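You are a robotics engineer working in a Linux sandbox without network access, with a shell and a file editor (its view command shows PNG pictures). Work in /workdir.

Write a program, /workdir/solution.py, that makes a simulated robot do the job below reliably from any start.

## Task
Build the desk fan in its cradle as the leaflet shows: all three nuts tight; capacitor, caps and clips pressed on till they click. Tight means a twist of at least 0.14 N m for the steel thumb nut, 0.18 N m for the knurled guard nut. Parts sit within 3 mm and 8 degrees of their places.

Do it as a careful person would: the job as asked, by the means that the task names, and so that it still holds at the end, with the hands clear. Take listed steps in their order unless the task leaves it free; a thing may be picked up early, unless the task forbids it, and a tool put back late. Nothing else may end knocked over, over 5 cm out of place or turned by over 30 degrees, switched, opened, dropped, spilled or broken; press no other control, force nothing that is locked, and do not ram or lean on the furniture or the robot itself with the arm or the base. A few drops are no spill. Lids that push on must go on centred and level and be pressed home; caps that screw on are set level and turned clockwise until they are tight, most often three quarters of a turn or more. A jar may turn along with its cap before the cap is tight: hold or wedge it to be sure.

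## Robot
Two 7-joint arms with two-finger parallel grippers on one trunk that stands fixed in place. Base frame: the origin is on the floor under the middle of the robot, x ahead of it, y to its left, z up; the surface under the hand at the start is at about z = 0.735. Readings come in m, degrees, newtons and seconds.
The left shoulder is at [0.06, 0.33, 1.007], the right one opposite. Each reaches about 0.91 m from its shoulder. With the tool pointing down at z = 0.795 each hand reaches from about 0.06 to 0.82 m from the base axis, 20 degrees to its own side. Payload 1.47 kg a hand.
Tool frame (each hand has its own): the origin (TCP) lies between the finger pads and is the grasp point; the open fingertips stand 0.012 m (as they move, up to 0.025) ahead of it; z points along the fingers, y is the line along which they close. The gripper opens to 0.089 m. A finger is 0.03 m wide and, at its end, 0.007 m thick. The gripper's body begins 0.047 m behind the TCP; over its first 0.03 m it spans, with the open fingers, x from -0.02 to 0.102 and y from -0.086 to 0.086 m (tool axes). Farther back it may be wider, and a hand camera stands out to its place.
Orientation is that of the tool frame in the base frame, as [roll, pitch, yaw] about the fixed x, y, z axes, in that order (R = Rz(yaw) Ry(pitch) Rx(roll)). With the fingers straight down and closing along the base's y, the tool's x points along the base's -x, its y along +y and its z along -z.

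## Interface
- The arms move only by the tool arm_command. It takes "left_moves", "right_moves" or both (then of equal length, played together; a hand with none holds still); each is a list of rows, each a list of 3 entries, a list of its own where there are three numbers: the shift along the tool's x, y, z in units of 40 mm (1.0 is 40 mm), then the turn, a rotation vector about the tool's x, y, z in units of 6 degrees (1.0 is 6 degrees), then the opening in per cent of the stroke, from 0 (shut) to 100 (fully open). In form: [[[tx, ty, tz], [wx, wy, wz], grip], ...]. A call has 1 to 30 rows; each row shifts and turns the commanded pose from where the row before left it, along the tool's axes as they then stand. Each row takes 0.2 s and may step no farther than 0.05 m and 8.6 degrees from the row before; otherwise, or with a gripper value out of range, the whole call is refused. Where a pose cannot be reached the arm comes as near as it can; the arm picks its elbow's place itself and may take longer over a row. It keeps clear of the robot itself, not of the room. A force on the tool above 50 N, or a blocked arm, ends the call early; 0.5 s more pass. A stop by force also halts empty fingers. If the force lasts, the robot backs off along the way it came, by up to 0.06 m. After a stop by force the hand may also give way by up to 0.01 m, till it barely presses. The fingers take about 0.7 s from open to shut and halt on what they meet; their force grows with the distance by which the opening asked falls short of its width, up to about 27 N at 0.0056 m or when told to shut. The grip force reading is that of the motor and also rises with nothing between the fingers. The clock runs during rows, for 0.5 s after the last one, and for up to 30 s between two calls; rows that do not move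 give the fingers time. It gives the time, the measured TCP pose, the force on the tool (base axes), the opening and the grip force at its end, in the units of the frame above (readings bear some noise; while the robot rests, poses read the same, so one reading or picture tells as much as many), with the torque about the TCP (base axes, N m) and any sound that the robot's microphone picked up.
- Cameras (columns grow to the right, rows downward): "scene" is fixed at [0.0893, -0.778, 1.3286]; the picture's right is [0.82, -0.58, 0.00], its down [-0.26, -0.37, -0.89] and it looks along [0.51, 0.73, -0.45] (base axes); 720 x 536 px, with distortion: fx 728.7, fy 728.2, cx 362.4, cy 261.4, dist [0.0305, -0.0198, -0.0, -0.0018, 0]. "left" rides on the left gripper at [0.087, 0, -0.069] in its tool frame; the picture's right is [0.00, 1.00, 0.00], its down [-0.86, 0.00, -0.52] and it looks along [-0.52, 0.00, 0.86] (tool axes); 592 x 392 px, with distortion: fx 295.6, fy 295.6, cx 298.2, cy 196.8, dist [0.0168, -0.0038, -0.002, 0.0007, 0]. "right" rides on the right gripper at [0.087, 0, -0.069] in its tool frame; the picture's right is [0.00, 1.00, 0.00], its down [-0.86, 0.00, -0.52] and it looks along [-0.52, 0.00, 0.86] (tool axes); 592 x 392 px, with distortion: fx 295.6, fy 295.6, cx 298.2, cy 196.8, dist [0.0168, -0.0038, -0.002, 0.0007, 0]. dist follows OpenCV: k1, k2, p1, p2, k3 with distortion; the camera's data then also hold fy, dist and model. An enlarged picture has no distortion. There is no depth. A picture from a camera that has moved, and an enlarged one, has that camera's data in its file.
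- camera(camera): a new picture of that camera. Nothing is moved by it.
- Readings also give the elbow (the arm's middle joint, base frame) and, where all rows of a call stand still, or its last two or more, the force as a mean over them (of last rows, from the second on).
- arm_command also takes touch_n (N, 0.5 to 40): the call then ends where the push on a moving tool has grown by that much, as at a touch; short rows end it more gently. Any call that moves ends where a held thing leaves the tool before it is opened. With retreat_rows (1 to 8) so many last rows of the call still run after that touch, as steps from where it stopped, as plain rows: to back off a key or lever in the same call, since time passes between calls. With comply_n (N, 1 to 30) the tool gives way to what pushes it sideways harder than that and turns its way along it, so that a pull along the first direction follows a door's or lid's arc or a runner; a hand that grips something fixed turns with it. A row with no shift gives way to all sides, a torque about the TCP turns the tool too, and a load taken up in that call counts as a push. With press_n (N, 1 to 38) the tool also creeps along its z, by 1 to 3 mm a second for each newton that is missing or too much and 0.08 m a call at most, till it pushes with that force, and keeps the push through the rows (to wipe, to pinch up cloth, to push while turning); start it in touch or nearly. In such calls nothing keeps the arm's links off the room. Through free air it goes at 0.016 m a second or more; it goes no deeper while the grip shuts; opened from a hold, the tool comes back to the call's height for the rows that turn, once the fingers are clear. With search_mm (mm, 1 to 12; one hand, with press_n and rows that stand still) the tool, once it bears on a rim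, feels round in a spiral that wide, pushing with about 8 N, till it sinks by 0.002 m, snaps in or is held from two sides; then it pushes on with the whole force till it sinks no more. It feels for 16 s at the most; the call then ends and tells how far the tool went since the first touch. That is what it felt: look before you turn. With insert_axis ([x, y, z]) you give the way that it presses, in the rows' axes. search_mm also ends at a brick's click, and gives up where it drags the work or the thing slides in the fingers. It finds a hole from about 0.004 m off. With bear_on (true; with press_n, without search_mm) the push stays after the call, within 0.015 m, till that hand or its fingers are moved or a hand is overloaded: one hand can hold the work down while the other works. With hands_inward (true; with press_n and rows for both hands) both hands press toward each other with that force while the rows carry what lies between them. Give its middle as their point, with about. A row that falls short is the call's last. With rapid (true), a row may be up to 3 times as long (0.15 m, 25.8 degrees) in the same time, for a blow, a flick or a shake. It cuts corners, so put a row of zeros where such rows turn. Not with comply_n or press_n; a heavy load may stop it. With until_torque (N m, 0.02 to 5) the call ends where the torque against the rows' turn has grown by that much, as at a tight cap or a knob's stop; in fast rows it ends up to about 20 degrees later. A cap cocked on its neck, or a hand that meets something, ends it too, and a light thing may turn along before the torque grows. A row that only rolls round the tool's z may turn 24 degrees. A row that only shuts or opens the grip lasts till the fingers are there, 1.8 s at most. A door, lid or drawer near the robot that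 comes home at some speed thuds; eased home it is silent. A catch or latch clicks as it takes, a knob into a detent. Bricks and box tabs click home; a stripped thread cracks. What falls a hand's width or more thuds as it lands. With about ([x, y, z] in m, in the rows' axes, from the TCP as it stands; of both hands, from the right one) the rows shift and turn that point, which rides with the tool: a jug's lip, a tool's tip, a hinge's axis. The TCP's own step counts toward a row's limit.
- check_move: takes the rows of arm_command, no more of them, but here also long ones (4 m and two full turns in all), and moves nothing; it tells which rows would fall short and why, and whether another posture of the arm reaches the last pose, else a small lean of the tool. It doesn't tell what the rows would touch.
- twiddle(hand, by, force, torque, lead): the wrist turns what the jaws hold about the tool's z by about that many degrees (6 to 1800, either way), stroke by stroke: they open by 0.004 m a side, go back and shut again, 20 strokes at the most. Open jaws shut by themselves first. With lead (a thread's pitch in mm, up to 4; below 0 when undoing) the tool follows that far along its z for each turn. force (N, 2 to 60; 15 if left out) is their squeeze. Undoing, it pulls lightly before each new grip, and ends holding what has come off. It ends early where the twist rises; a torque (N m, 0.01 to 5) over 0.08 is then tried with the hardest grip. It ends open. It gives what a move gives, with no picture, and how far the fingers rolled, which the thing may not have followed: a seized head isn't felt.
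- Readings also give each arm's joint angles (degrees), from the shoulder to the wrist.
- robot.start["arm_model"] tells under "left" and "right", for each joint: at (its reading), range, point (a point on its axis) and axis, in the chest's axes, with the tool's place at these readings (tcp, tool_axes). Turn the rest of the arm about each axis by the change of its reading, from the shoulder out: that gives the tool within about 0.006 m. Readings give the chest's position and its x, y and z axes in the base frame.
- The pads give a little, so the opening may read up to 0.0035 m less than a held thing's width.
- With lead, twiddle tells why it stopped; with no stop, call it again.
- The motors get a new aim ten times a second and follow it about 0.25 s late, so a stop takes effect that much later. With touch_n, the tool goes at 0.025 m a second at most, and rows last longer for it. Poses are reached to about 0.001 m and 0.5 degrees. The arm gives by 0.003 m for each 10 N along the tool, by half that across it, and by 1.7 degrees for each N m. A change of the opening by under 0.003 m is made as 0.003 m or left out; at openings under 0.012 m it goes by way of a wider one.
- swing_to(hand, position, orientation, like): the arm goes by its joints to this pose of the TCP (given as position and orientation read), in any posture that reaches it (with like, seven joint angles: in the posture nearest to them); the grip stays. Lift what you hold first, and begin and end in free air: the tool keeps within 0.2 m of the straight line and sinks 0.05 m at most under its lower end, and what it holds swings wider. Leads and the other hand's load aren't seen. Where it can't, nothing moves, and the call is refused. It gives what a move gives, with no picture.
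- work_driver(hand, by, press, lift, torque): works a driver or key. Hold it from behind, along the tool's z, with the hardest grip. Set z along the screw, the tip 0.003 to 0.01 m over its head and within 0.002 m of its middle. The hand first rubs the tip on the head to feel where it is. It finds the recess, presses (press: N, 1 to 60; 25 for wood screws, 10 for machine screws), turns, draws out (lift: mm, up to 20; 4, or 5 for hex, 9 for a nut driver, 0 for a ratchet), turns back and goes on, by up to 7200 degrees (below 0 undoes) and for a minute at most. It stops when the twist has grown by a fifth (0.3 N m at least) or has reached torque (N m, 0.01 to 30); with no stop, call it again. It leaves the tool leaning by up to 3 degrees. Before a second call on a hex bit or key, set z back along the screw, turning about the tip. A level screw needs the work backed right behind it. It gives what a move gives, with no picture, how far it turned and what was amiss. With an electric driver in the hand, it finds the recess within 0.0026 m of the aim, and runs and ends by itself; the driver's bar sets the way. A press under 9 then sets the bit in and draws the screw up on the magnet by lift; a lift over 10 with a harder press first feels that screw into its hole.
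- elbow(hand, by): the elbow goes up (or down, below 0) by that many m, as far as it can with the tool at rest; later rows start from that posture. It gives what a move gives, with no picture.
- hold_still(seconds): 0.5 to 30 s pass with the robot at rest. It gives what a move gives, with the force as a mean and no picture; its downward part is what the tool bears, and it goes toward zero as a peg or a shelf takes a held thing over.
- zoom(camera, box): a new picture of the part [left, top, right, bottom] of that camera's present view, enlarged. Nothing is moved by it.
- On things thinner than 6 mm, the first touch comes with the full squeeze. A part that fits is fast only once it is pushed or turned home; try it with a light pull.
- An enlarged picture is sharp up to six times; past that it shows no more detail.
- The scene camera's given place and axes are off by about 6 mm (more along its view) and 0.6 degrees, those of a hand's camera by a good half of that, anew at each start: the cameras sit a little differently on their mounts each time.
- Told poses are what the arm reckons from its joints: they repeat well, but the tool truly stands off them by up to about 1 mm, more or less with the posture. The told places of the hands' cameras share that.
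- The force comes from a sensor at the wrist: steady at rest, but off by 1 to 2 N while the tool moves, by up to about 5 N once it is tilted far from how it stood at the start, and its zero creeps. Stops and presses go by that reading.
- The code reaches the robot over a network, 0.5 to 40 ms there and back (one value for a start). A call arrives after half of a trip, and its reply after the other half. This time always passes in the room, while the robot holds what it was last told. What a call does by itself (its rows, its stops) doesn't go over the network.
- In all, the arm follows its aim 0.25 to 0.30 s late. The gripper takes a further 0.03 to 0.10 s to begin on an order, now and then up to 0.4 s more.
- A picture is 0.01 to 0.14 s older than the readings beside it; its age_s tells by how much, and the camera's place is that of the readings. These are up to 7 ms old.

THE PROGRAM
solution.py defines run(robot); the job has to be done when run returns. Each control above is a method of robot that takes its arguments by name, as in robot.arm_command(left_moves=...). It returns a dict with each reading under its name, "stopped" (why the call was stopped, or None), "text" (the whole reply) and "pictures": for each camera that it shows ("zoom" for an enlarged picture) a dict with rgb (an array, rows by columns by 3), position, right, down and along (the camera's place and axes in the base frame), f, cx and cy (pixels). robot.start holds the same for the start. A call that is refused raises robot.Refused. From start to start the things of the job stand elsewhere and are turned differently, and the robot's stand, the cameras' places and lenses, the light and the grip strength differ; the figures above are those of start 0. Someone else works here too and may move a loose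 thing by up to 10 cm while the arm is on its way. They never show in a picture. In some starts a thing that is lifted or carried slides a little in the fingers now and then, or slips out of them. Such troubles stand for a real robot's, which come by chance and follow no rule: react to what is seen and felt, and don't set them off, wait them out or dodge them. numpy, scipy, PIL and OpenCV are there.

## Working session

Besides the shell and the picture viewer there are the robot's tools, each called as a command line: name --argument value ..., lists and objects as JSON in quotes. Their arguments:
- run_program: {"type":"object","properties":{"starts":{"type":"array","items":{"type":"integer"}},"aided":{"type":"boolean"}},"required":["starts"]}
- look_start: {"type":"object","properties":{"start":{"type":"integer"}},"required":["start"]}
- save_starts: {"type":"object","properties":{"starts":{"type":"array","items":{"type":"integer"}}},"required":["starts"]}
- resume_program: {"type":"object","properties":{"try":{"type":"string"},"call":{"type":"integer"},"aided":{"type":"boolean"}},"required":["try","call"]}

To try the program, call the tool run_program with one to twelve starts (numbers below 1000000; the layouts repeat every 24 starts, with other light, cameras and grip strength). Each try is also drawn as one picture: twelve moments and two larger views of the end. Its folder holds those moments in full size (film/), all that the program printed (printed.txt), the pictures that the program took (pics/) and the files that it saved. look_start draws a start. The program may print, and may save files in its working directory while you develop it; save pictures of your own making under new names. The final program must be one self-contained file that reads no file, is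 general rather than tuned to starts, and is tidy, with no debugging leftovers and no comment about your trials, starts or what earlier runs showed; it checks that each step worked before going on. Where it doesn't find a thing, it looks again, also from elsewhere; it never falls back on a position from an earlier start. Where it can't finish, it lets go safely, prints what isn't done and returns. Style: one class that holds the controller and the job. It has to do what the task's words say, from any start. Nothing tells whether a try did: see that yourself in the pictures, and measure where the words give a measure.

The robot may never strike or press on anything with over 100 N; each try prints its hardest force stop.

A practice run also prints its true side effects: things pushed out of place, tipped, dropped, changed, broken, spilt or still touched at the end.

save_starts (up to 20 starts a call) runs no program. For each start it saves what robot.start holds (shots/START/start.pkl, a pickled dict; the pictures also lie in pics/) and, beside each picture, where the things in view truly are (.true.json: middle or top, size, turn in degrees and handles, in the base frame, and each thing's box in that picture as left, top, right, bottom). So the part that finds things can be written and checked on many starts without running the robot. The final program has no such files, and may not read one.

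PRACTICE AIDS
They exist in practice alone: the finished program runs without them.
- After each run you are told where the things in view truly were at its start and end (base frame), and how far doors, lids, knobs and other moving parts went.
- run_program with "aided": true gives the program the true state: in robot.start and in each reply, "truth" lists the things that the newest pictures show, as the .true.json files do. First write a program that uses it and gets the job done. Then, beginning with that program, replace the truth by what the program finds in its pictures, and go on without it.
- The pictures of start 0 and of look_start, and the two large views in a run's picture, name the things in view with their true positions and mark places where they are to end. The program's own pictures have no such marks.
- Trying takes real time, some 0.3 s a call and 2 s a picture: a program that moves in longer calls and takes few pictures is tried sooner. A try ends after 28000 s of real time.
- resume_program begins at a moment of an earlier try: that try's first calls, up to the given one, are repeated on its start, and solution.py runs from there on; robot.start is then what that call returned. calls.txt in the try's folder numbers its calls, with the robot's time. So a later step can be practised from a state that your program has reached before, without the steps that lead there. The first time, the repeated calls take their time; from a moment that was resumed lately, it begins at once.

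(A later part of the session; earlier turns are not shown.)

```bash
cd /workdir && cat src/d_parts.py
```

```text
# ---------------------------------------------------------------- the parts

def tube(radius, height, bore, bevel=0.75):
    return solid(lathe([(radius, 0), (radius, height)], bore, bevel))


def cap(radius, shoulder, top_radius, height, bore, *more):
    return solid(lathe([(radius, 0), (radius, shoulder), (top_radius, height)]), hoop(bore, 0), *more)


def cradle_shape():
    studs = [lathe([(5.8, 21.7), (5.8, 41.3), (2.4, 41.3), (2.4, 85.4), (1.4, 87.9)], at=(x, 0)) for x in (-48, 48)]
    screws = [hoop(3.1, 17.1, (x, y)) for x in (-62, 62) for y in (-42, 58)]
    return solid(lathe([(27.7, 16), (27.7, 21.9)]), block(-55.6, 55.6, -7.5, 7.5, 16, 21.7),
                 lathe([(9.5, 21.9), (9.5, 27.3), (8.1, 28.1)]), block(-20.1, 20.1, 38.9, 61.1, 16, 22.5),
                 *studs, *screws, dict(skin=crate(-70, 70, -50, 65, 0, 16), boxes=[(-70, -50, 0, 70, 65, 15.9)]))


def stator_shape():
    body = lathe([(23.7, 0), (25.4, 2), (25.4, 8), (27.9, 8), (27.9, 28), (25.4, 28), (25.4, 34), (23.7, 36)], 20.6)
    ears = [lathe([(8.3, 8), (8.3, 28)], 2.9, 0.8, (x, 0)) for x in (-48, 48)]
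    return solid(body, *ears, *both_ways(26, 44, -6.9, 6.9, 8, 28))


def rotor_shape():
    return solid(lathe([(4, 0), (4, 12), (6, 12), (6, 18), (16.7, 18), (16.7, 20.8), (16.7, 35.5), (16.7, 38.3),
                        (3.9, 38.3), (3.9, 94), (3.1, 94), (3.1, 118.5), (2, 120)]))


def bell_shape():
    body = lathe([(27.9, 0), (27.9, 5), (12.8, 5), (12.8, 21), (19.6, 21), (19.6, 24), (9, 24), (9, 37.8),
                  (8, 39.3)], 4.2, 0.5)
    ears = [lathe([(8.3, 0), (8.3, 5)], 3.4, 0.6, (x, 0)) for x in (-48, 48)]
    return solid(body, *ears, *both_ways(26, 44, -6.9, 6.9, 0, 5), block(-13.4, 13.4, -6, 6, 24, 26))


def rear_guard_shape():
    pins = [lathe([(2.8, 28.9), (2.8, 42.4), (1.8, 44.4)], at=(x, 0)) for x in (-96, 96)]
    plate = lines(rectangle(-25.1, 25.1, -23.1, 23.1, 2.4) + rectangle(-13.65, 13.65, -9.43, 9.43, 2.4))
    return solid(lathe([(85.4, 17.4), (85.4, 29)], 81.8), plate, *pins, *both_ways(84, 105, -9, 9, 26, 28.9),
                 dict(skin=shell([(10, 0), (25, 0), (50, 4), (74, 11), (83, 19)])))


def front_guard_shape():
    ears = [lathe([(9, 0), (9, 2.7)], 3.5, 0.5, (x, 0)) for x in (-96.2, 96.2)]
    knob = lathe([(23.2, 25.5), (23.2, 28), (13.1, 28), (13.1, 37.2), (12, 38.7)])
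    return solid(lathe([(85.9, 0), (85.9, 9)], 82.2), knob, *ears,
                 dict(skin=shell([(23, 28), (47, 25.5), (74, 18), (84, 9)])))


def propeller_shape():
    outline = np.array([(12, -8.5), (49.5, -28.3), (60, -24.6), (70, -4), (70, 4), (60, 24.6), (49.5, 28.5), (12, 8.5)])
    outline = np.c_[outline, 8.8 - 0.225 * outline[:, 1]]
    inside = np.vstack([(1 - t) * outline[[0, -1]].mean(0) + t * lines(zip(outline, outline[1:]))["points"]
                        for t in np.linspace(0.1, 1, 10)])
    blades = [dict(lines(zip(blade, blade[1:])), skin=inside @ spin.T)
              for spin in (turn(angle * UP) for angle in (0, 120, 240)) for blade in [outline @ spin.T]]
    return solid(lathe([(13.9, 0), (13.9, 18)], 3.1, 0.5), *blades)


STANDING, LYING, UPSIDE_DOWN = (0, 0, 0), (0, 90, 0), (0, 180, 0)


def resting(kind, table, tipped):
    """The pose of a part that lies on the table after a turn."""
    axes = turn(tipped)
    return frame((table - (kind.shape.skin @ axes.T)[:, 2].min()) * UP, axes)


def centre(thing):
    return apply(thing.pose, thing.kind.shape.middle)


def underside(thing):
    return apply(thing.pose, thing.kind.shape.skin)[:, 2].min()


def kind(name, shape, colour, spot, period=0, width=0, band=(0, 0), **more):
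    """A sort of part. Its colour shows on the circle `spot` (radius, height) and it repeats every `period` degrees.

    It is pinched where it is `width` wide, on the `band` of heights, with the fingertips at the band's foot.
    """
    spot = circle(*spot, spacing=8, least=12) if len(spot) == 2 else spot
    usual = dict(out=0.0, yaws=range(0, 360, 15), tilt=25, count=1, rests=[STANDING])
    return Record(name=name, shape=shape, colour=colour, spot=spot * MM, period=period,
                  width=width * MM, band=np.multiply(band, MM), **{**usual, **more})


COLOURS = dict(  # hue (degrees), saturation, value
    steel=((0, 360), (0, 0.2), (0.3, 1)), white=((0, 360), (0, 0.24), (0.55, 1)), black=((0, 360), (0, 0.35), (0, 0.58)),
    grey=((0, 360), (0, 0.25), (0.15, 1)),
    red=((340, 372), (0.4, 1), (0.25, 1)), orange=((12, 38), (0.45, 1), (0.3, 1)), bronze=((17, 47), (0.4, 1), (0.15, 1)),
    wood=((22, 48), (0.2, 0.65), (0.4, 1)), yellow=((43, 66), (0.45, 1), (0.35, 1)),
    green=((95, 150), (0.3, 1), (0.2, 1)), blue=((185, 220), (0.22, 1), (0.4, 1)))

CRADLE = kind("cradle", cradle_shape(), "steel", (19, 21.9), 360)
STAND = kind("wooden stand", tube(22, 16, 4.3, 0), "wood", (14, 16))
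BUSH = kind("bronze bush", tube(7, 12, 4.3), "bronze", (5.8, 11.5), 0, 14, (7.3, 12))
RING = kind("oil wick ring", tube(17, 8, 10.9, 0), "yellow", (14, 7), 0, 34, (1.5, 8))
STATOR = kind("stator", stator_shape(), "orange", (23, 35), 180, 55.8, (11, 28))
ROTOR = kind("rotor", rotor_shape(), "grey", (9, 29), 0, 7.6, (66, 93), tilt=61, rests=[STANDING, LYING])
COLLAR = kind("thrust collar", tube(9, 10, 4.25), "red", (7, 9), 0, 18, (3, 10))
SLEEVE = kind("spacer sleeve", tube(6.3, 12, 3), "black", (4.5, 9), 0, 12.6, (2.5, 12), count=2)
BELL = kind("end bell", bell_shape(), "steel", (16.5, 23), 180, 18, (27.5, 38))
NUT = kind("thumb nut", solid(lathe([(6, 0), (6, 3), (9.8, 3), (9.8, 12)], 2.9, 0.75)), "steel", (6.7, 11), 0,
           20, (5, 12), tilt=12, count=2)
CAPACITOR = kind("capacitor", solid(block(-17, 17, -8, 8, 0, 26)), "black", crate(-12, 12, -4, 4, 5, 21, 9), 180, 34, (10, 26),
                 yaws=(90, 270), rests=[(90, 0, 0), STANDING])
REAR_GUARD = kind("rear guard", rear_guard_shape(), "white", (19.5, 2), 180, 5, (21, 29), out=83 * MM)
GUARD_NUT = kind("guard nut", tube(17.6, 11, 9.4), "white", (13.5, 10), 0, 36, (2.5, 11), tilt=12)
PROPELLER = kind("propeller", propeller_shape(), "blue", (9, 16), 120, 28, (12.8, 18))
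SPINNER = kind("spinner cap", cap(11, 12.5, 9, 14.7, 3.2), "orange", (6, 10), 0, 22, (3, 12.5))
FRONT_GUARD = kind("front guard", front_guard_shape(), "white", (17, 27), 180, 26.2, (29.5, 37.5))
CLIP = kind("guard clip", cap(7.1, 13.4, 5.5, 15.8, 3), "green", (4, 11), 0, 14.2, (4, 13.4), count=2)
BADGE = kind("badge cap", cap(19, 12, 17, 14, 13.3, hoop(11, 14.3)), "blue", (15.5, 12), 0, 38, (2.5, 12))
LOOSE = [REAR_GUARD, FRONT_GUARD, PROPELLER, STATOR, BELL, STAND, BADGE, GUARD_NUT, RING, SPINNER, COLLAR, CLIP,
         ROTOR, BUSH, NUT, CAPACITOR, SLEEVE]


def step(kind, seat, entry, yaw=0, host=CRADLE, release=None, finish=None):
    """One part's place in the cradle. Its base meets its peg or hole on `host` at the height `entry`."""
    return Record(kind=kind, seat=upright(np.multiply(seat, MM), yaw), entry=entry * MM, host=host,
                  release=(release or seat[2]) * MM, finish=finish)


JOB = [
    step(BUSH, (0, 0, 21.5), 28),
    step(RING, (0, 0, 21.5), 34),
    step(STATOR, (0, 0, 32.3), 80),
    step(ROTOR, (0, 0, 21.5), 69),
    step(COLLAR, (0, 0, 60), 142, host=ROTOR, release=73),
    step(SLEEVE, (48, 0, 60.3), 88),
    step(SLEEVE, (-48, 0, 60.3), 88),
    step(BELL, (0, 0, 72.3), 142, host=ROTOR),
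    step(NUT, (48, 0, 77.3), 88, release=82, finish=0.14),
    step(NUT, (-48, 0, 77.3), 88, release=82, finish=0.14),
    step(CAPACITOR, (0, 50, 16), 23, release=18, finish="click"),
    step(REAR_GUARD, (0, 0, 96), 142),
    step(GUARD_NUT, (0, 0, 98.5), 142, release=106, finish=0.18),
    step(PROPELLER, (0, 0, 113), 142, yaw=180, host=ROTOR),
    step(SPINNER, (0, 0, 131.7), 142, host=PROPELLER, release=134, finish="click"),
    step(FRONT_GUARD, (0, 0, 125.3), 150, host=REAR_GUARD),
    step(CLIP, (96, 0, 128), 141, host=REAR_GUARD, release=130.5, finish="click"),
    step(CLIP, (-96, 0, 128), 141, host=REAR_GUARD, release=130.5, finish="click"),
    step(BADGE, (0, 0, 153.3), 164, host=FRONT_GUARD, release=156, finish="click"),
]

BOARD = np.array([-70, -50, 0, 70, 65, 16]) * MM

# Room kept free of the hands, in the cradle's frame: the leaflet behind it and the neighbours' things at both sides.
LEAFLET = crate(-215, 215, 0, 0, 0, 290, 10) @ turn([18, 0, 0]).T + [0, -203, 0]
NEIGHBOURS = [(-620, -425, -220, -5, 0, 140), (-620, -440, -5, 150, 0, 40), (432, 620, -20, 240, 0, 30)]
KEEP_OUT = MM * np.vstack([LEAFLET] + [crate(*box, 10) for box in NEIGHBOURS])


def fouls(kind, grip, opening):
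    """Whether the hand would meet the part elsewhere than with its pads."""
    skin = apply(inverse(grip), kind.shape.skin)
    return (box_distance(hand_boxes(min(opening, kind.width + 2.5 * MM)), skin).min() == 0
            or box_distance(hand_boxes(opening), skin).min() < 0.3 * MM
            or box_distance(hand_boxes(kind.width)[10:], skin).min() < 3 * MM)


def upended(kind):
    """The half turn that puts a part's band upside down in its own place."""
    return turned(np.eye(4), UPSIDE_DOWN, kind.band.mean() * UP)


def tumbles(kind):
    """The ways in which a part may lie after a fall."""
    if any(kind is other for other in (NUT, SPINNER, CLIP, BADGE)):
        return [STANDING, LYING, UPSIDE_DOWN]
    return [STANDING, LYING] if any(kind is other for other in (BUSH, COLLAR, SLEEVE)) else kind.rests


def pinches(kind, final, tipped):
    """Ways to pinch a part, the soundest first; only some of them do for its final place.

    Each has the tool's poses in the part's frame, one for each side that it may come from.
    A part that is `tipped` over may also be taken from its base.
    """
    ways, spins = [], np.array([upright((0, 0, 0), yaw) for yaw in kind.yaws])
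    floors = [kind.band[0]] + ([] if final or kind.band[0] > 0.011 else [1.5 * MM, -4 * MM, -9 * MM])
    offsets = (0, -4, 4, -8, 8, -12, 12)
    for tilt, offset, floor, out in product(range(-96, 97, 12), offsets, floors, {kind.out, -kind.out}):
        if final and abs(tilt) > kind.tilt:
            continue
        axes, tip = tool_axes(0, tilt), tip_reach(kind.width)
        grip = frame((offset * MM, out, floor + PAD * abs(axes[2, 0])) - tip * axes[:, 2], axes)
        line = apply(inverse(grip), np.outer(np.arange(max(floor, 0), kind.band[1], 0.5 * MM), UP))
        contact = np.sum((np.abs(line[:, 0]) < PAD - 3.5 * MM) & (line[:, 2] < tip)) / 2
        if contact >= 3:
            cost = abs(tilt) / 12 + abs(offset) / 6 + 8 / contact + max(-floor / MM, 0) + (floor != floors[0])
            for end in [np.eye(4), upended(kind)][:1 + (tipped and not final)]:
                ways.append(Record(cost=cost, tilt=tilt, offset=offset, floor=floor, grips=end @ spins @ grip))
    return sorted(ways, key=lambda way: way.cost)
```

```bash
cd /workdir && cat src/e_vision.py src/f_control.py
```

```text
# ---------------------------------------------------------------- seeing

MARGIN = 250


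def camera_pose(shot):
    return frame(shot["position"], Rotation.from_matrix(np.c_[shot["right"], shot["down"], shot["along"]]).as_matrix())


def develop(shot, hand, tool, width):
    """A picture with what is needed to measure in it; `told` is its camera's pose before calibration."""
    rgb, told = np.asarray(shot["rgb"], np.float32), camera_pose(shot)
    return Record(hand=hand, tool=tool, fingers=finger_shape(width), told=told, pose=told, rgb=rgb,
                  focal=shot["f"], centre=np.array([shot["cx"], shot["cy"]]), size=np.array(rgb.shape[1::-1]),
                  tone=cv2.GaussianBlur(16 * np.sqrt(rgb + 4), (0, 0), 1.0), slopes=None, masks={})


def project(picture, points):
    local = apply(inverse(picture.pose), points)
    return local[..., :2] / np.maximum(local[..., 2:], 1e-6) * picture.focal + picture.centre


def unproject(picture, pixel, height):
    """The point at a height that a pixel shows."""
    eye, ray = picture.pose[:3, 3], picture.pose[:3, :3] @ np.r_[(pixel - picture.centre) / picture.focal, 1]
    return eye + ray * (height - eye[2]) / min(ray[2], -0.05)


def scale(picture, point):
    """Pixels for each mm at a point."""
    return picture.focal * MM / max(apply(inverse(picture.pose), point)[2], 0.03)


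def in_view(picture, points, others=(), border=3):
    """Which points lie in the picture and are hidden neither by the fingers nor by the other things."""
    pixels = project(picture, points)
    seen = np.all((pixels > border) & (pixels < picture.size - 1 - border), axis=1)
    for shape, pose in [(picture.fingers, picture.tool)] + [(other.kind.shape, other.pose) for other in others]:
        back = inverse(pose)
        seen[seen] = ~hidden(shape, apply(back, points[seen]), apply(back, picture.pose[:3, 3]))
    return seen


def outline(picture, shape, pose, others=(), clip=True, thin=1):
    """The visible edge points of a shape, their pixels and the normals there."""
    points, tangents = edges(shape, apply(inverse(pose), picture.pose[:3, 3]), thin)
    points, tangents = apply(pose, points), tangents @ pose[:3, :3].T
    pixels = project(picture, points)
    along = project(picture, points + MM * tangents) - pixels
    length = np.linalg.norm(along, axis=1)
    keep = length > 0.25 * scale(picture, pose[:3, 3])
    if clip:
        keep &= in_view(picture, points, others)
    return points[keep], pixels[keep], along[keep, ::-1] * [1, -1] / length[keep, None]


def sample(image, pixels):
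    pixels = np.asarray(pixels, np.float32)
    return cv2.remap(image, pixels[..., 0], pixels[..., 1], cv2.INTER_LINEAR, borderMode=cv2.BORDER_REPLICATE)


def nearest_edges(picture, pixels, normals, spread):
    """For each pixel, how far along its normal the likeliest edge lies, and a weight from 0 to 1."""
    steps = np.arange(-int(2.5 * spread) - 3, int(2.5 * spread) + 4)
    line = pixels[:, None] + steps[:, None] * normals[:, None]
    tone = sum(sample(picture.tone, line + side * normals[:, None, ::-1] * [1, -1]) for side in (-1.5, 0, 1.5)) / 3
    slope = np.linalg.norm(tone[:, 2:] - tone[:, :-2], axis=2) / 2
    before, here, after = slope[:, :-2], slope[:, 1:-1], slope[:, 2:]
    offset = steps[2:-2] + np.clip((before - after) / np.minimum(before - 2 * here + after, -1e-6) / 2, -0.5, 0.5)
    weight = (here >= before) * (here > after) * (here > 2) * here / (here + 8) * np.exp(-(offset / spread) ** 2 / 2)
    best = np.arange(len(pixels)), weight.argmax(1)
    return offset[best], weight[best]


def edge_equations(picture, shape, pose, spread, others, pivot):
    """Weighted misses of a shape's edges (mm) and their slopes by the shape's and by the camera's pose."""
    points, pixels, normals = outline(picture, shape, pose, others)
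    if len(points) < 5:
        return np.zeros(0), np.zeros((0, 12)), np.zeros(0)
    magnify = scale(picture, pivot)
    offset, weight = nearest_edges(picture, pixels, normals, max(spread * magnify, 0.9))
    local = apply(inverse(picture.pose), points)
    by_local = np.c_[normals, -np.sum(normals * local[:, :2], axis=1) / local[:, 2]] * picture.focal / local[:, 2:]
    by_point = by_local @ picture.pose[:3, :3].T
    slopes = np.c_[by_point * MM, np.radians(np.cross(points - pivot, by_point)),
                   -by_local * MM, -np.radians(np.cross(local, by_local))]
    trust = np.sqrt(weight) / np.hypot(1.5, 0.8 * magnify)
    return offset * trust, slopes * trust[:, None], weight


def fit(pictures, shape, pose, freedom, reach=3.0, others=(), axes=np.eye(3), pivot=None, mount_freedom=None):
    """Moves a shape till its edges lie on those in the pictures, which may start `reach` mm off.

    `freedom` is how far it may shift (mm) and turn (degrees) along `axes`. With `mount_freedom` the pictures'
    camera may shift and turn on its mount too. Returns the pose and how well the edges are borne out (0 to 1).
    """
    sigma = np.r_[freedom, np.zeros(6) if mount_freedom is None else mount_freedom] + 1e-4
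    pivot = apply(pose, shape.middle) if pivot is None else pivot
    start, total, support = pose, np.zeros(12), 0.0
    mount = inverse(pictures[0].told) @ pictures[0].pose
    for spread in [*np.geomspace(reach, 0.35, int(4 + 2.5 * np.log(reach / 0.35))), 0.35]:
        parts = [edge_equations(picture, shape, pose, spread, others, pivot + axes @ total[:3] * MM)
                 for picture in pictures]
        misses, slopes, weights = (np.concatenate(column) for column in zip(*parts))
        support = weights.sum() / (len(weights) + 10)
        slopes[:, :3], slopes[:, 3:6] = slopes[:, :3] @ axes, slopes[:, 3:6] @ axes
        total += np.linalg.solve(slopes.T @ slopes + np.diag(sigma ** -2), slopes.T @ misses - total / sigma ** 2)
        pose = shifted(turned(start, axes @ total[3:6], pivot), axes @ total[:3] * MM)
        if mount_freedom is not None:
            for picture in pictures:
                picture.pose = picture.told @ mount @ frame(total[6:9] * MM, turn(total[9:]))
    return pose, support


def colour_mask(picture, colour):
    if colour not in picture.masks:
        hsv = cv2.cvtColor(cv2.GaussianBlur(picture.rgb, (0, 0), 0.7) / 255, cv2.COLOR_RGB2HSV)
        hue, saturation, value = cv2.split(hsv)
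        (hue0, hue1), (saturation0, saturation1), (value0, value1) = COLOURS[colour]
        mask = (((hue - hue0) % 360 <= hue1 - hue0) & (saturation >= saturation0) & (saturation <= saturation1)
                & (value >= value0) & (value <= value1))
        mat = (hue > 75) & (hue < 175) & (saturation > 0.16) & (value > 0.22) & (colour != "green")
        picture.masks[colour] = (mask & ~mat).astype(np.uint8)
    return picture.masks[colour]


def colour_share(pictures, kind, pose, others=()):
    """How much of what is seen of a part's spot has the part's colour."""
    spot, right, count = apply(pose, kind.spot), 0.0, 0
    for picture in pictures:
        seen = in_view(picture, spot, others)
        right += sample(colour_mask(picture, kind.colour), project(picture, spot)[None])[0, seen].sum()
        count += seen.sum()
    return right / max(count, 4)


def slope_maps(picture):
    """How strongly an edge with each of twelve normals shows at each pixel."""
    if picture.slopes is None:
        dx, dy = (cv2.Sobel(picture.tone, -1, *order, scale=1 / 8) for order in ((1, 0), (0, 1)))
        slopes = np.array([np.linalg.norm(dx * np.cos(angle) + dy * np.sin(angle), axis=2)
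                           for angle in np.arange(12) * np.pi / 12], np.float32)
        slopes = np.maximum(slopes - np.roll(slopes, 6, 0) - 1, 0)
        picture.slopes = np.pad((255 * slopes / (slopes + 8)).astype(np.uint8), [(0, 0)] + [(MARGIN, MARGIN + 1)] * 2)
    return picture.slopes


def foreground(picture, magnify):
    """Where the picture differs from what surrounds it."""
    if "foreground" not in picture.masks:
        small = cv2.resize(picture.tone, None, fx=0.25, fy=0.25, interpolation=cv2.INTER_AREA).astype(np.uint8)
        ground = cv2.resize(cv2.medianBlur(small, 2 * int(12 * magnify) + 1), picture.size.tolist())
        picture.masks["foreground"] = np.linalg.norm(picture.tone - ground, axis=2) > 14
    return picture.masks["foreground"]


def colour_patches(picture, kind, rest):
    """Groups of pixels on which the middle of a resting part's spot might lie."""
    spot = apply(rest, kind.spot)
    magnify = scale(picture, unproject(picture, picture.size / 2, spot[:, 2].mean()))
    radii = np.linalg.norm((spot - spot.mean(0))[:, :2], axis=1) / MM * magnify
    half = int(radii.max()) + 2
    out = np.hypot(*np.mgrid[-half:half + 1, -half:half + 1])
    kernel = sum(np.abs(out - radius) < 0.8 for radius in radii).astype(np.float32)
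    mask = colour_mask(picture, kind.colour) * foreground(picture, magnify)
    likely = cv2.filter2D(mask, cv2.CV_32F, kernel / kernel.sum()) > (0.7 if abs(rest[2, 2]) > 0.99 else 0.55)
    labels = cv2.connectedComponents(cv2.dilate(likely.astype(np.uint8), np.ones((5, 5))))[1]
    stride = max(1, round(1.3 * magnify))
    pixels = np.argwhere(labels[::stride, ::stride])[:, ::-1] * stride
    keys = labels[pixels[:, 1], pixels[:, 0]]
    for key in np.unique(keys):
        patch = pixels[keys == key]
        tiles = (patch - patch.min(0)) // int(50 * magnify) @ [1, 1000]
        yield from (patch[tiles == tile] for tile in np.unique(tiles))


def best_match(picture, kind, rest, patch, yaws):
    """The score and pose of a resting part whose spot lies in the patch, over all of the yaws."""
    middle, anchor, maps = apply(rest, kind.spot).mean(0), patch.mean(0), slope_maps(picture)
    place, best = unproject(picture, anchor, middle[2]), (-1,)
    for yaw in yaws:
        pose = shifted(turned(rest, yaw * UP, middle), place - middle)
        _, pixels, normals = outline(picture, kind.shape, pose, clip=False, thin=1 + len(kind.shape.points) // 250)
        bins = np.round(np.arctan2(normals[:, 1], normals[:, 0]) * 12 / np.pi).astype(int) % 12
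        at = np.clip(np.round(pixels - anchor).astype(int), -MARGIN, MARGIN) + MARGIN
        offsets = np.ravel_multi_index((bins, at[:, 1], at[:, 0]), maps.shape)
        scores = maps.ravel()[(patch @ [1, maps.shape[2]])[:, None] + offsets].mean(1) / 255
        if scores.max() > best[0]:
            best = scores.max(), shifted(pose, unproject(picture, patch[scores.argmax()], middle[2]) - place)
    return best


def search(picture, kind, rest, allowed, most=4):
    """Poses in which a part, resting like `rest` and turned any way, fits the picture; the best come first."""
    height = apply(rest, kind.spot)[:, 2].mean()
    period = max(kind.period, 1) if abs(rest[2, 2]) > 0.99 else 360
    patches = [patch for patch in colour_patches(picture, kind, rest)
               if allowed(unproject(picture, patch.mean(0), height))]
    rough = sorted(((*best_match(picture, kind, rest, patch, np.arange(0, period, 15)), patch) for patch in patches),
                   key=lambda match: -match[0])[:most]
    yaws = np.arange(0, period, np.degrees(min(3 * MM / kind.shape.radius, 0.25)))
    fine = [best_match(picture, kind, rest, patch, yaws) for score, _, patch in rough if score > 0.1]
    return [pose for score, pose in sorted(fine, key=lambda match: -match[0]) if score > 0.15]


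def likeness(picture, kind, pose, others):
    """A resting part fitted to a picture: its pose, how well edges and colour agree, and how fully it is seen."""
    pose, support = fit([picture], kind.shape, pose, [3, 3, 0.7, 0, 0, 3], 2, others)
    seen = len(outline(picture, kind.shape, pose, others)[0]) / len(outline(picture, kind.shape, pose, clip=False)[0])
    return pose, support * colour_share([picture], kind, pose, others), min(seen / 0.8, 1)


def agreement(pictures, thing, others):
    """How well a thing agrees with all of the pictures that should show it; its old score counts as one."""
    spot = apply(thing.pose, thing.kind.spot)
    views = [likeness(picture, thing.kind, thing.pose, others)[1:] for picture in pictures
             if in_view(picture, spot, others).mean() > 0.6]
    return (thing.score / 2 + sum(score * seen for score, seen in views)) / (0.5 + sum(seen for _, seen in views))


def lettering(pictures, pose, others):
    """How much more than a blank face the capacitor's top face shows, or zero where it is not seen."""
    face, contrasts = apply(pose, crate(-11, 11, -1.5, 1.5, 26, 26, 0.5) * MM), []
    for picture in pictures:
        sight = picture.pose[:3, 3] - face.mean(0)
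        if sight @ pose[:3, 2] > 0.25 * np.linalg.norm(sight) and in_view(picture, face, others).all():
            tone = sample(picture.tone, project(picture, face)[None])[0].mean(1)
            contrasts.append(np.percentile(tone, 90) - np.percentile(tone, 20))
    return np.median(contrasts) - 7 if contrasts else 0.0


HANDS = ("left", "right")
TABLE = 0.735
HOVER, CLEARANCE = 0.055, 0.014
SIDE = dict(left=1, right=-1)
VIEWS = ([(0.36, 0.24), (0.56, 0.3), (0.74, 0.27), (0.52, 0), (0.36, -0.24), (0.56, -0.3), (0.74, -0.27), (0.72, -0.02)],
         [(0.3, 0), (0.45, 0.36), (0.68, 0.38), (0.66, 0.12), (0.45, -0.1), (0.45, -0.38), (0.68, -0.38), (0.73, -0.14)])


class FanBuilder:
    """The controller of both arms, what it knows of the bench, and the job."""

    def __init__(self, robot):
        self.robot = robot
        self.models = robot.start["arm_model"]
        self.chest = frame(robot.start["chest position"], np.transpose(robot.start["chest axes"]))
        self.shoulder = {hand: apply(self.chest, self.models[hand]["point"][0]) for hand in HANDS}
        self.lens = {hand: robot.start["pictures"][hand] for hand in HANDS}
        self.mount = {hand: np.eye(4) for hand in HANDS}
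        self.offset = {hand: np.zeros(3) for hand in HANDS}
        self.bias = {hand: (camera_pose(self.lens[hand]) @ inverse(CAMERA))[:3, 3] - robot.start[hand + "_position"]
                     for hand in HANDS}
        self.reading, self.tool, self.clicked = None, {}, False
        self.note(robot.start)
        self.aim = dict(self.tool)
        self.opening = dict.fromkeys(HANDS, STROKE)
        self.table, self.cradle, self.things = TABLE, None, []
        self.load = dict.fromkeys(HANDS)
        self.working, self.errand = None, None
        self.dropped, self.phantoms = [], []

    # ------------------------------------------------------------ moving

    def note(self, reading):
        self.reading = reading
        self.clicked |= any(sound in str(reading.get("heard")) for sound in ("snap", "click"))
        for hand in HANDS:
            axes = Rotation.from_euler("xyz", reading[hand + "_orientation"], degrees=True).as_matrix()
            self.tool[hand] = frame(reading[hand + "_position"] + self.bias[hand] + self.offset[hand], axes)

    def width(self, hand):
        return self.reading[hand + "_width"]

    def posture(self, hand, tool):
        if stretch(self.shoulder[hand], tool) > ARM_LENGTH:
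            return None
        return solve_arm(self.models[hand], inverse(self.chest) @ tool)

    def play(self, hand, rows, **options):
        """Moves through rows, each a tool pose or an opening; returns why it stopped early, or None."""
        while rows:
            start, steps = self.aim[hand], []
            for row in rows[:30]:
                before = self.aim[hand]
                (self.aim if np.ndim(row) else self.opening)[hand] = row
                step = inverse(before) @ self.aim[hand]
                steps.append([(step[:3, 3] / 0.04).tolist(), (rotation_vector(step) / 6).tolist(),
                              float(np.clip(100 * self.opening[hand] / STROKE, 0, 100))])
            self.note(self.robot.arm_command(**{hand + "_moves": steps}, **options))
            rows, end, here, stopped = rows[30:], self.aim[hand], self.tool[hand], self.reading["stopped"]
            if "search_mm" in options:
                self.aim[hand] = frame(here[:3, 3], end[:3, :3])
            elif "press_n" in options:
                self.aim[hand] = shifted(end, (here - end)[2, 3] * UP)
            elif stopped:
                self.aim[hand] = nearest_between(start, end, here)
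            if np.linalg.norm(difference(self.aim[hand], here)) > 7:
                self.aim[hand] = here
            if stopped:
                return stopped
        return None

    def line(self, hand, start, goal, step=0.04, angle=7.0):
        """Poses along a straight line on which the last joint stays within its range."""
        shoulder = self.shoulder[hand]
        (swing0, azimuth0), (swing1, _) = attitude(start), attitude(goal)
        spin = (wrist_turn(shoulder, goal) - wrist_turn(shoulder, start)
                + wrap(bearing(wrist_line(shoulder, goal)) - bearing(wrist_line(shoulder, start))))
        if abs(wrap(spin)) < 12:
            spin = wrap(spin)
        way = goal[:3, 3] - start[:3, 3]
        count = int(max(np.linalg.norm(way) / step, (abs(spin) + np.linalg.norm(swing1 - swing0)) / angle)) + 1
        return [frame(start[:3, 3] + t * way, turn(swing0 + t * (swing1 - swing0)) @ tool_axes(azimuth0 + t * spin))
                for t in np.arange(1, count + 1) / count]

    def move(self, hand, goal, step=0.04, rest=0, **options):
        return self.play(hand, self.line(hand, self.aim[hand], goal, step) + [goal] * rest, **options)

    def swing(self, hand, goal):
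        """Goes by the joints into the elbow-up posture for a pose; tells whether it could."""
        angles = self.posture(hand, goal)
        if angles is None:
            return False
        try:
            self.note(self.robot.swing_to(
                hand=hand, position=(goal[:3, 3] - self.bias[hand] - self.offset[hand]).tolist(), like=angles.tolist(),
                orientation=Rotation.from_matrix(goal[:3, :3]).as_euler("xyz", degrees=True).tolist()))
        except self.robot.Refused:
            return False
        arrived = self.off(hand, goal) < 5 * MM and not self.reading["stopped"]
        self.aim[hand] = goal if arrived else self.tool[hand]
        return arrived

    def obstacles(self, scene, without):
        clouds = [apply(thing.pose, thing.kind.shape.skin) for thing in scene if thing is not without]
        return np.vstack(clouds + [apply(self.cradle.pose, KEEP_OUT)])

    def lifts(self, hand, poses):
        """How much each pose has to be raised to keep the hand and its load well above everything."""
        load = self.load[hand]
        body = hand_skin(self.opening[hand] if load is None else load.kind.width)
        if load:
            body = np.vstack([body, apply(load.held, load.kind.shape.skin[::3])])

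        def cells(points):
            return tuple(np.clip((points[:, :2] + (0, 0.75)) // 0.005, 0, 299).astype(int).T)

        cloud, heights = self.obstacles(self.things, load), np.full((300, 300), self.table, np.float32)
        np.maximum.at(heights, cells(cloud), cloud[:, 2])
        heights = cv2.dilate(heights, np.ones((7, 7))) + 0.02
        return np.array([max(0, (heights[cells(points)] - points[:, 2]).max())
                         for points in (apply(pose, body) for pose in poses)])

    def travel(self, hand, goal):
        """Goes up, across and down to a pose, clear of all that is known."""
        start = self.aim[hand]
        poses = [start] + self.line(hand, start, goal, step=0.02)
        heights = np.array([pose[2, 3] for pose in poses]) + self.lifts(hand, poses)
        heights = maximum_filter1d(heights, 3)
        heights = np.minimum(np.maximum.accumulate(heights), np.maximum.accumulate(heights[::-1])[::-1])
        path = [start]
        for pose in [shifted(pose, (height - pose[2, 3]) * UP) for pose, height in zip(poses, heights)] + [goal]:
            path += self.line(hand, path[-1], self.within_reach(hand, pose, ARM_LENGTH + 2 * MM), step=0.03, angle=8)
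        stopped = self.play(hand, path[1:] + self.line(hand, path[-1], goal))
        if not stopped and self.off(hand, goal) > 4 * MM:
            self.raise_elbow(hand)
            stopped = self.move(hand, goal, step=0.02)
        if stopped or self.off(hand, goal) > 6 * MM:
            raise RuntimeError(f"the {hand} hand did not get where it was sent")

    def off(self, hand, goal):
        return np.linalg.norm((self.tool[hand] - goal)[:3, 3])

    def rise(self, hand, by, step=0.015):
        return self.move(hand, shifted(self.aim[hand], by * UP), step=step, rest=1)

    def raise_elbow(self, hand):
        """Gives an arm its elbow-up posture back, well above everything."""
        high = shifted(self.aim[hand], (self.lifts(hand, [self.aim[hand]])[0] + 0.04) * UP)
        high = self.within_reach(hand, high, ARM_LENGTH - 0.01)
        if self.posture(hand, high) is not None:
            self.move(hand, high)
            self.swing(hand, high)

    def within_reach(self, hand, tool, length):
        """The pose, drawn towards the shoulder till the arm is no longer than `length`."""
        inward = -heading(bearing(wrist_line(self.shoulder[hand], tool)))
        return shifted(tool, max(stretch(self.shoulder[hand], tool) - length, 0) * inward)

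    def take_turn(self, hand):
        """Parks the other hand, and makes this one ready."""
        if self.working not in (None, hand):
            self.park(self.working)
        self.working = hand
        if abs(self.reading[hand + "_joint angles"][2]) > 15:
            self.raise_elbow(hand)

    def park(self, hand):
        home = frame([0.40, 0.52 * SIDE[hand], 1.06], tool_axes(0))
        if self.cradle:
            self.opening[hand] = STROKE
            self.travel(hand, home)
        self.swing(hand, home)
        self.working = None
```

```bash
cd /workdir && cat src/g_look.py src/h_plan.py
```

```text
    # ------------------------------------------------------------ looking

    def picture(self, hand, box):
        shot = self.robot.zoom(camera=hand, box=[int(side) for side in box])["pictures"]["zoom"]
        told = shifted(camera_pose(shot), self.offset[hand])
        self.tool[hand] = told @ inverse(CAMERA)
        picture = develop(shot, hand, self.tool[hand], self.width(hand))
        picture.told = told
        picture.pose = picture.told @ self.mount[hand]
        return picture

    def look(self, hand, point, radius):
        """An enlarged picture of all that lies within a radius of a point."""
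        lens = self.lens[hand]
        local = apply(inverse(self.tool[hand] @ CAMERA @ self.mount[hand]), point)
        size = np.array(lens["rgb"].shape[1::-1])
        half = np.minimum(max(1.15 * lens["f"] * radius / local[2], 33) * np.array([1.25, 1]), size / 2)
        middle = np.clip(local[:2] / local[2] * lens["f"] + (lens["cx"], lens["cy"]), half, size - half)
        return self.picture(hand, np.round(np.r_[middle - half, middle + half]))

    def look_at(self, hand, kind, pose):
        return self.look(hand, apply(pose, kind.shape.middle), max(kind.shape.radius + 0.01, 0.03))

    def survey(self, places):
        """Pictures from high above places on the bench."""
        pictures, axes = [], tool_axes(0, -20)
        for hand in HANDS:
            for x, y in places:
                goal = frame((x, y, self.table + 0.4) - axes @ CAMERA[:3, 3], axes)
                if (y >= 0) != (hand == "left") or self.posture(hand, goal) is None:
                    continue
                if self.cradle:
                    self.take_turn(hand)
                    self.opening[hand] = STROKE
                    self.travel(hand, goal)
                else:
                    self.swing(hand, goal)
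                pictures += [self.picture(hand, (left, 0, left + 300, 250)) for left in (30, 262)]
            if not self.cradle:
                self.park(hand)
        return pictures

    def on_bench(self, point):
        if not self.cradle:
            return 0.35 < point[0] < 0.85 and abs(point[1]) < 0.3
        x, y, _ = apply(inverse(self.cradle.pose), point) / MM
        return (-520 < x < 480 and (-200 if abs(x) < 220 else -300) < y < 390
                and not any(x0 < x < x1 and y0 < y < y1 for x0, x1, y0, y1, _, _ in NEIGHBOURS))

    def find(self, pictures, kind, rests, known):
        """The things of a kind that the pictures show apart from the known ones, the likeliest first.

        Each of the rests is a way in which the thing may lie, as a pose over the origin.
        """
        clouds = np.vstack([np.zeros((1, 3))] + [apply(thing.pose, thing.kind.shape.skin) for thing in known])
        tree, sightings = cKDTree(clouds), []

        def free(picture, point, rest):
            if apply(rest, kind.shape.skin)[:, 2].min() > self.table + BOARD[5] / 2:
                local = apply(inverse(self.cradle.pose), point)
                return np.all((local > BOARD[:3]) & (local < BOARD[3:] + UP)) and tree.query(point)[0] > 3 * MM
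            sight = point + np.outer(np.linspace(-0.1, 0.4, 70), picture.pose[:3, 3] - point)
            return self.on_bench(point) and tree.query(sight, distance_upper_bound=5 * MM)[0].min() > 5 * MM

        for picture, rest in product(pictures, rests):
            for pose in search(picture, kind, rest, lambda point: free(picture, point, rest)):
                pose, score, seen = likeness(picture, kind, pose, known)
                if score * seen > 0.25 and free(picture, apply(pose, kind.spot).mean(0), rest):
                    sightings.append(Record(kind=kind, pose=pose, score=score * seen, seated=False, ready=False))
        sightings = sorted(sightings, key=lambda thing: -thing.score)[:14]
        for thing in sightings:
            misleading = sum(np.linalg.norm(place - centre(thing)) < 0.008 for place in self.phantoms)
            thing.score = agreement(pictures, thing, known) * 0.7 ** misleading
        found = []
        for thing in sorted(sightings, key=lambda thing: -thing.score):
            if all(np.linalg.norm(centre(other) - centre(thing)) > 1.3 * kind.shape.radius for other in found):
                found.append(thing)
        return found

    def calibrate(self, hand):
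        """Looks at the cradle from all round, to learn how the camera sits and where this arm has the cradle."""
        middle, pictures = apply(self.cradle.pose, (0, 0, 0.035)), []
        outward = bearing(middle - self.shoulder[hand])
        for azimuth, tilt in ((-140, -15), (-80, 8), (-40, -31), (0, 8), (40, -31), (80, 8), (140, -15)):
            axes = tool_axes(outward + azimuth, tilt)
            goal = frame(middle - axes @ apply(CAMERA, 0.25 * UP), axes)
            if self.posture(hand, goal) is not None and not self.lifts(hand, [goal])[0]:
                self.take_turn(hand)
                self.travel(hand, goal)
                pictures.append(self.look(hand, middle, 0.08))
        pose = self.cradle.pose
        for reach in (9, 3):
            pose, support = fit(pictures, CRADLE.shape, pose, [9, 9, 3, 0, 0, 2], reach, mount_freedom=[4] * 3 + [0.4] * 3)
        if support < 0.3:
            raise RuntimeError(f"the {hand} camera could not be calibrated on the cradle")
        self.mount[hand] = inverse(pictures[0].told) @ pictures[0].pose
        return pose

    def get_bearings(self):
        """Finds the cradle, makes both arms agree on its place, and finds the parts."""
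        for hand in HANDS:
            self.park(hand)
        pictures = self.survey(VIEWS[0])
        rests = [resting(CRADLE, self.table, STANDING)]
        found = self.find(pictures, CRADLE, rests, []) or self.find(self.survey(VIEWS[1]), CRADLE, rests, [])
        if not found:
            raise RuntimeError("the cradle was not found")
        self.cradle = found[0]
        self.cradle.seated, self.things = True, [self.cradle]
        seen = {hand: self.calibrate(hand) for hand in HANDS}
        self.cradle.pose = shifted(seen["left"], (seen["right"] - seen["left"])[:3, 3] / 2)
        self.table = self.cradle.pose[2, 3]
        for hand in HANDS:
            self.offset[hand] = (self.cradle.pose - seen[hand])[:3, 3]
            self.aim[hand] = shifted(self.aim[hand], self.offset[hand])
        self.note(self.reading)
        for picture in pictures:
            picture.pose = shifted(picture.told, self.offset[picture.hand]) @ self.mount[picture.hand]
        self.take_stock(pictures)

    def missing(self, kind):
        return kind.count - sum(thing.kind is kind for thing in self.things)

    def take_stock(self, pictures):
        """Forgets the loose things that have gone from their places, and looks for all that are missing."""
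        self.things = [thing for thing in self.things
                       if thing.seated or agreement(pictures, thing, self.others(thing)) > 0.23]
        for views in (None, VIEWS[1]):
            wanted = [kind for kind in LOOSE if self.missing(kind) and not (views and kind is STAND)]
            if views and wanted:
                pictures = pictures + self.survey(views)
            for kind in wanted:
                rests = [resting(kind, self.table, rest) for rest in kind.rests]
                if kind.name in self.dropped:
                    rests = [resting(kind, self.table + height, rest) for height in (0, BOARD[5]) for rest in tumbles(kind)]
                for thing in self.find(pictures, kind, rests, self.things)[:self.missing(kind)]:
                    self.read_label(pictures, thing)
                    self.things.append(thing)

    def read_label(self, pictures, thing):
        """Tells the capacitor's top from its bottom by the lettering."""
        if thing.kind is CAPACITOR:
            poses = thing.pose, thing.pose @ turned(np.eye(4), UPSIDE_DOWN, CAPACITOR.shape.middle)
            thing.pose = max(poses, key=lambda pose: lettering(pictures, pose, self.others(thing)))

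    # ------------------------------------------------------------ planning

    def strain(self, hand, tools, rise):
        """What each tool pose, and the one `rise` above it, asks of an arm; infinite where out of reach."""
        shoulder = self.shoulder[hand]
        length = np.maximum(stretch(shoulder, tools), stretch(shoulder, shifted(tools, rise * UP)))
        twist = np.abs(wrap(bearing(tools[:, :3, 1]) + 90 - bearing(wrist_line(shoulder, tools))))
        across = np.maximum(-SIDE[hand] * tools[:, 1, 3], 0)
        fine = ((length < ARM_LENGTH) & (twist < 163) & (across < 0.22)
                & (np.abs(tools[:, 2, 1]) < 0.2) & (tools[:, 2, 2] < -0.45))
        return np.where(fine, np.maximum(length - 0.6, 0) * 30 + (twist / 160) ** 2 + 5 * across, np.inf)

    def crowding(self, tool, kind, opening, cloud):
        """What it costs to come down to a pose among the obstacles; infinite where the hand would touch them."""
        boxes = np.vstack([hand_boxes(kind.width)[:2], hand_boxes(opening)])
        middles, halves = apply(tool, boxes[:, :3] + boxes[:, 3:]) / 2 + tool[:3, 3] / 2, (boxes[:, 3:] - boxes[:, :3]) / 2
        low, high = (middles + sign * halves @ np.abs(tool[:3, :3].T) for sign in (-1, 1))
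        if low[:4, 2].min() < self.table + MM or low[4:, 2].min() < self.table + 4 * MM:
            return np.inf
        cloud = cloud[np.all((cloud > low.min(0) - 0.007) & (cloud < high.max(0) + 0.007), axis=1)]
        gaps = np.full(len(boxes), 0.01)
        for rise in (0, 0.015, 0.04, 0.08):
            cloud = cloud[cloud[:, 2] > low[:, 2].min() + rise - 0.007]
            gaps = np.minimum(gaps, box_distance(boxes, apply(inverse(tool), cloud - rise * UP)))
            if gaps[:4].min() < 0.6 * MM or gaps[4:].min() < 2 * MM:
                return np.inf
        return (max(5 * MM - gaps[:4].min(), 0) + max(7 * MM - gaps[4:].min(), 0)) / (2 * MM)

    def plan(self, thing, start, goal, scene, rise=None):
        """The cheapest way to take a thing from one pose to another among the things of a scene, or None.

        With `rise` the goal is its final place, which it has to enter from that much higher.
        """
        kind, cloud, best = thing.kind, self.obstacles(scene, thing), Record(cost=np.inf)
        clouds = [cloud[np.linalg.norm(cloud - pose[:3, 3], axis=1) < 0.3] for pose in (start, goal)]
        matching = np.subtract.outer(kind.yaws, kind.yaws) % (kind.period or 1) == 0
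        limit = np.inf
        for way in pinches(kind, rise is not None, slant(start) > 45):
            if way.cost > min(best.cost, limit):
                break
            end = shifted(goal, (1.5 * MM - way.floor) * (way.floor < 0 and slant(goal) < 45) * UP)
            tools = start @ way.grips, end @ way.grips
            strains = {hand: (self.strain(hand, tools[0], HOVER), self.strain(hand, tools[1], rise or 0.03)) for hand in HANDS}
            for gap in (5 * MM, 2.5 * MM):
                opening = kind.width + 2 * gap

                @cache
                def crowd(side, index):
                    cost = self.crowding(tools[side][index], kind, opening, clouds[side])
                    return np.inf if cost == np.inf or not side and fouls(kind, way.grips[index], opening) else cost

                for hand, (taking, placing) in strains.items():
                    costs = np.add.outer(taking, placing) + way.cost + (gap < 4 * MM) + 0.3 * (hand != self.working)
                    for cost, a, b in sorted((costs[a, b], a, b) for a, b in np.argwhere(matching & (costs < best.cost))):
                        cost += crowd(0, a) if cost < best.cost else 0
                        cost += crowd(1, b) if cost < best.cost else 0
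                        if cost < best.cost and all(self.posture(hand, tool) is not None for tool in (tools[0][a], tools[1][b])):
                            best = Record(cost=cost, hand=hand, way=way, grip=way.grips[a], opening=opening,
                                          goal=tools[1][b] @ inverse(way.grips[a]))
                            limit = min(limit, way.cost + 2.5)
        return best if best.cost < np.inf else None

    def plan_step(self, step, thing, start, scene):
        goal = shifted(self.cradle.pose @ step.seat, (step.release - step.seat[2, 3]) * UP)
        return self.plan(thing, start, goal, scene, step.entry - step.release + CLEARANCE)

    def free_spots(self, thing):
        """Places well within reach, and clear of the finished fan, where a thing can be set down; the best first."""
        fan = Record(kind=REAR_GUARD, pose=self.cradle.pose)
        tree = cKDTree(self.obstacles(self.things + [fan], thing)[:, :2])
        spots = np.array(list(product(np.arange(0.34, 0.64, 0.02), np.arange(-0.34, 0.35, 0.02))))
        room = np.minimum(tree.query(spots)[0] - thing.kind.shape.radius, 0.06)
        merit = room - 0.05 * np.linalg.norm(spots - (0.48, thing.pose[1, 3] / 2), axis=1)
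        return [np.r_[spots[k], 0] for k in np.argsort(-merit)[:24:8] if room[k] > 0.005]

    def plan_relay(self, step, thing, scene):
        """A way to set a thing down where it can be taken to its seat, or else where it can be stood up."""
        kind, spots = thing.kind, self.free_spots(thing)
        if not self.plan(thing, thing.pose, thing.pose, self.things):
            return None
        stand = [(STANDING, yaw) for yaw in ((90, 0, 45, 135) if kind.period else (0,))]
        lie = [(way_up, yaw) for way_up in tumbles(kind) if 90 in way_up for yaw in range(0, 360, 45)]
        stand = stand if kind is not ROTOR and slant(thing.pose) < 135 else []
        lie = lie if kind is ROTOR or slant(thing.pose) > 45 else []
        for spot, (way_up, yaw) in [*product(spots, stand), *product(spots[:1], lie)]:
            rest = upright(spot, yaw) @ resting(kind, self.table, way_up)
            rest = shifted(rest, (spot - apply(rest, kind.shape.middle)) * (1, 1, 0))
            if way_up is STANDING or kind is ROTOR:
                onward = self.plan_step(step, thing, rest, scene)
            else:
                onward = self.plan(thing, rest, upright(spot + self.table * UP, yaw), self.things)
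            plan = onward and self.plan(thing, thing.pose, rest, self.things)
            if plan:
                return plan
        return None

    def part_for(self, step, scene):
        """The loose part for a step; of two, the one that lies on the side of its seat."""
        side = self.cradle.pose[:2, :2] @ step.seat[:2, 3]
        loose = [thing for thing in scene if thing.kind is step.kind and not thing.seated]
        return max(loose, key=lambda thing: thing.pose[:2, 3] @ side, default=None)

    def steps_left(self):
        return JOB[sum(thing.seated for thing in self.things if thing is not self.cradle):]

    def foresee(self):
        """Each step that is left, with its part and with the things as they will stand by then."""
        scene = self.things
        for step in self.steps_left():
            thing = self.part_for(step, scene)
            if thing:
                yield step, thing, scene
            scene = [other for other in scene if other is not thing]
            scene.append(Record(kind=step.kind, pose=self.cradle.pose @ step.seat, seated=True))
```

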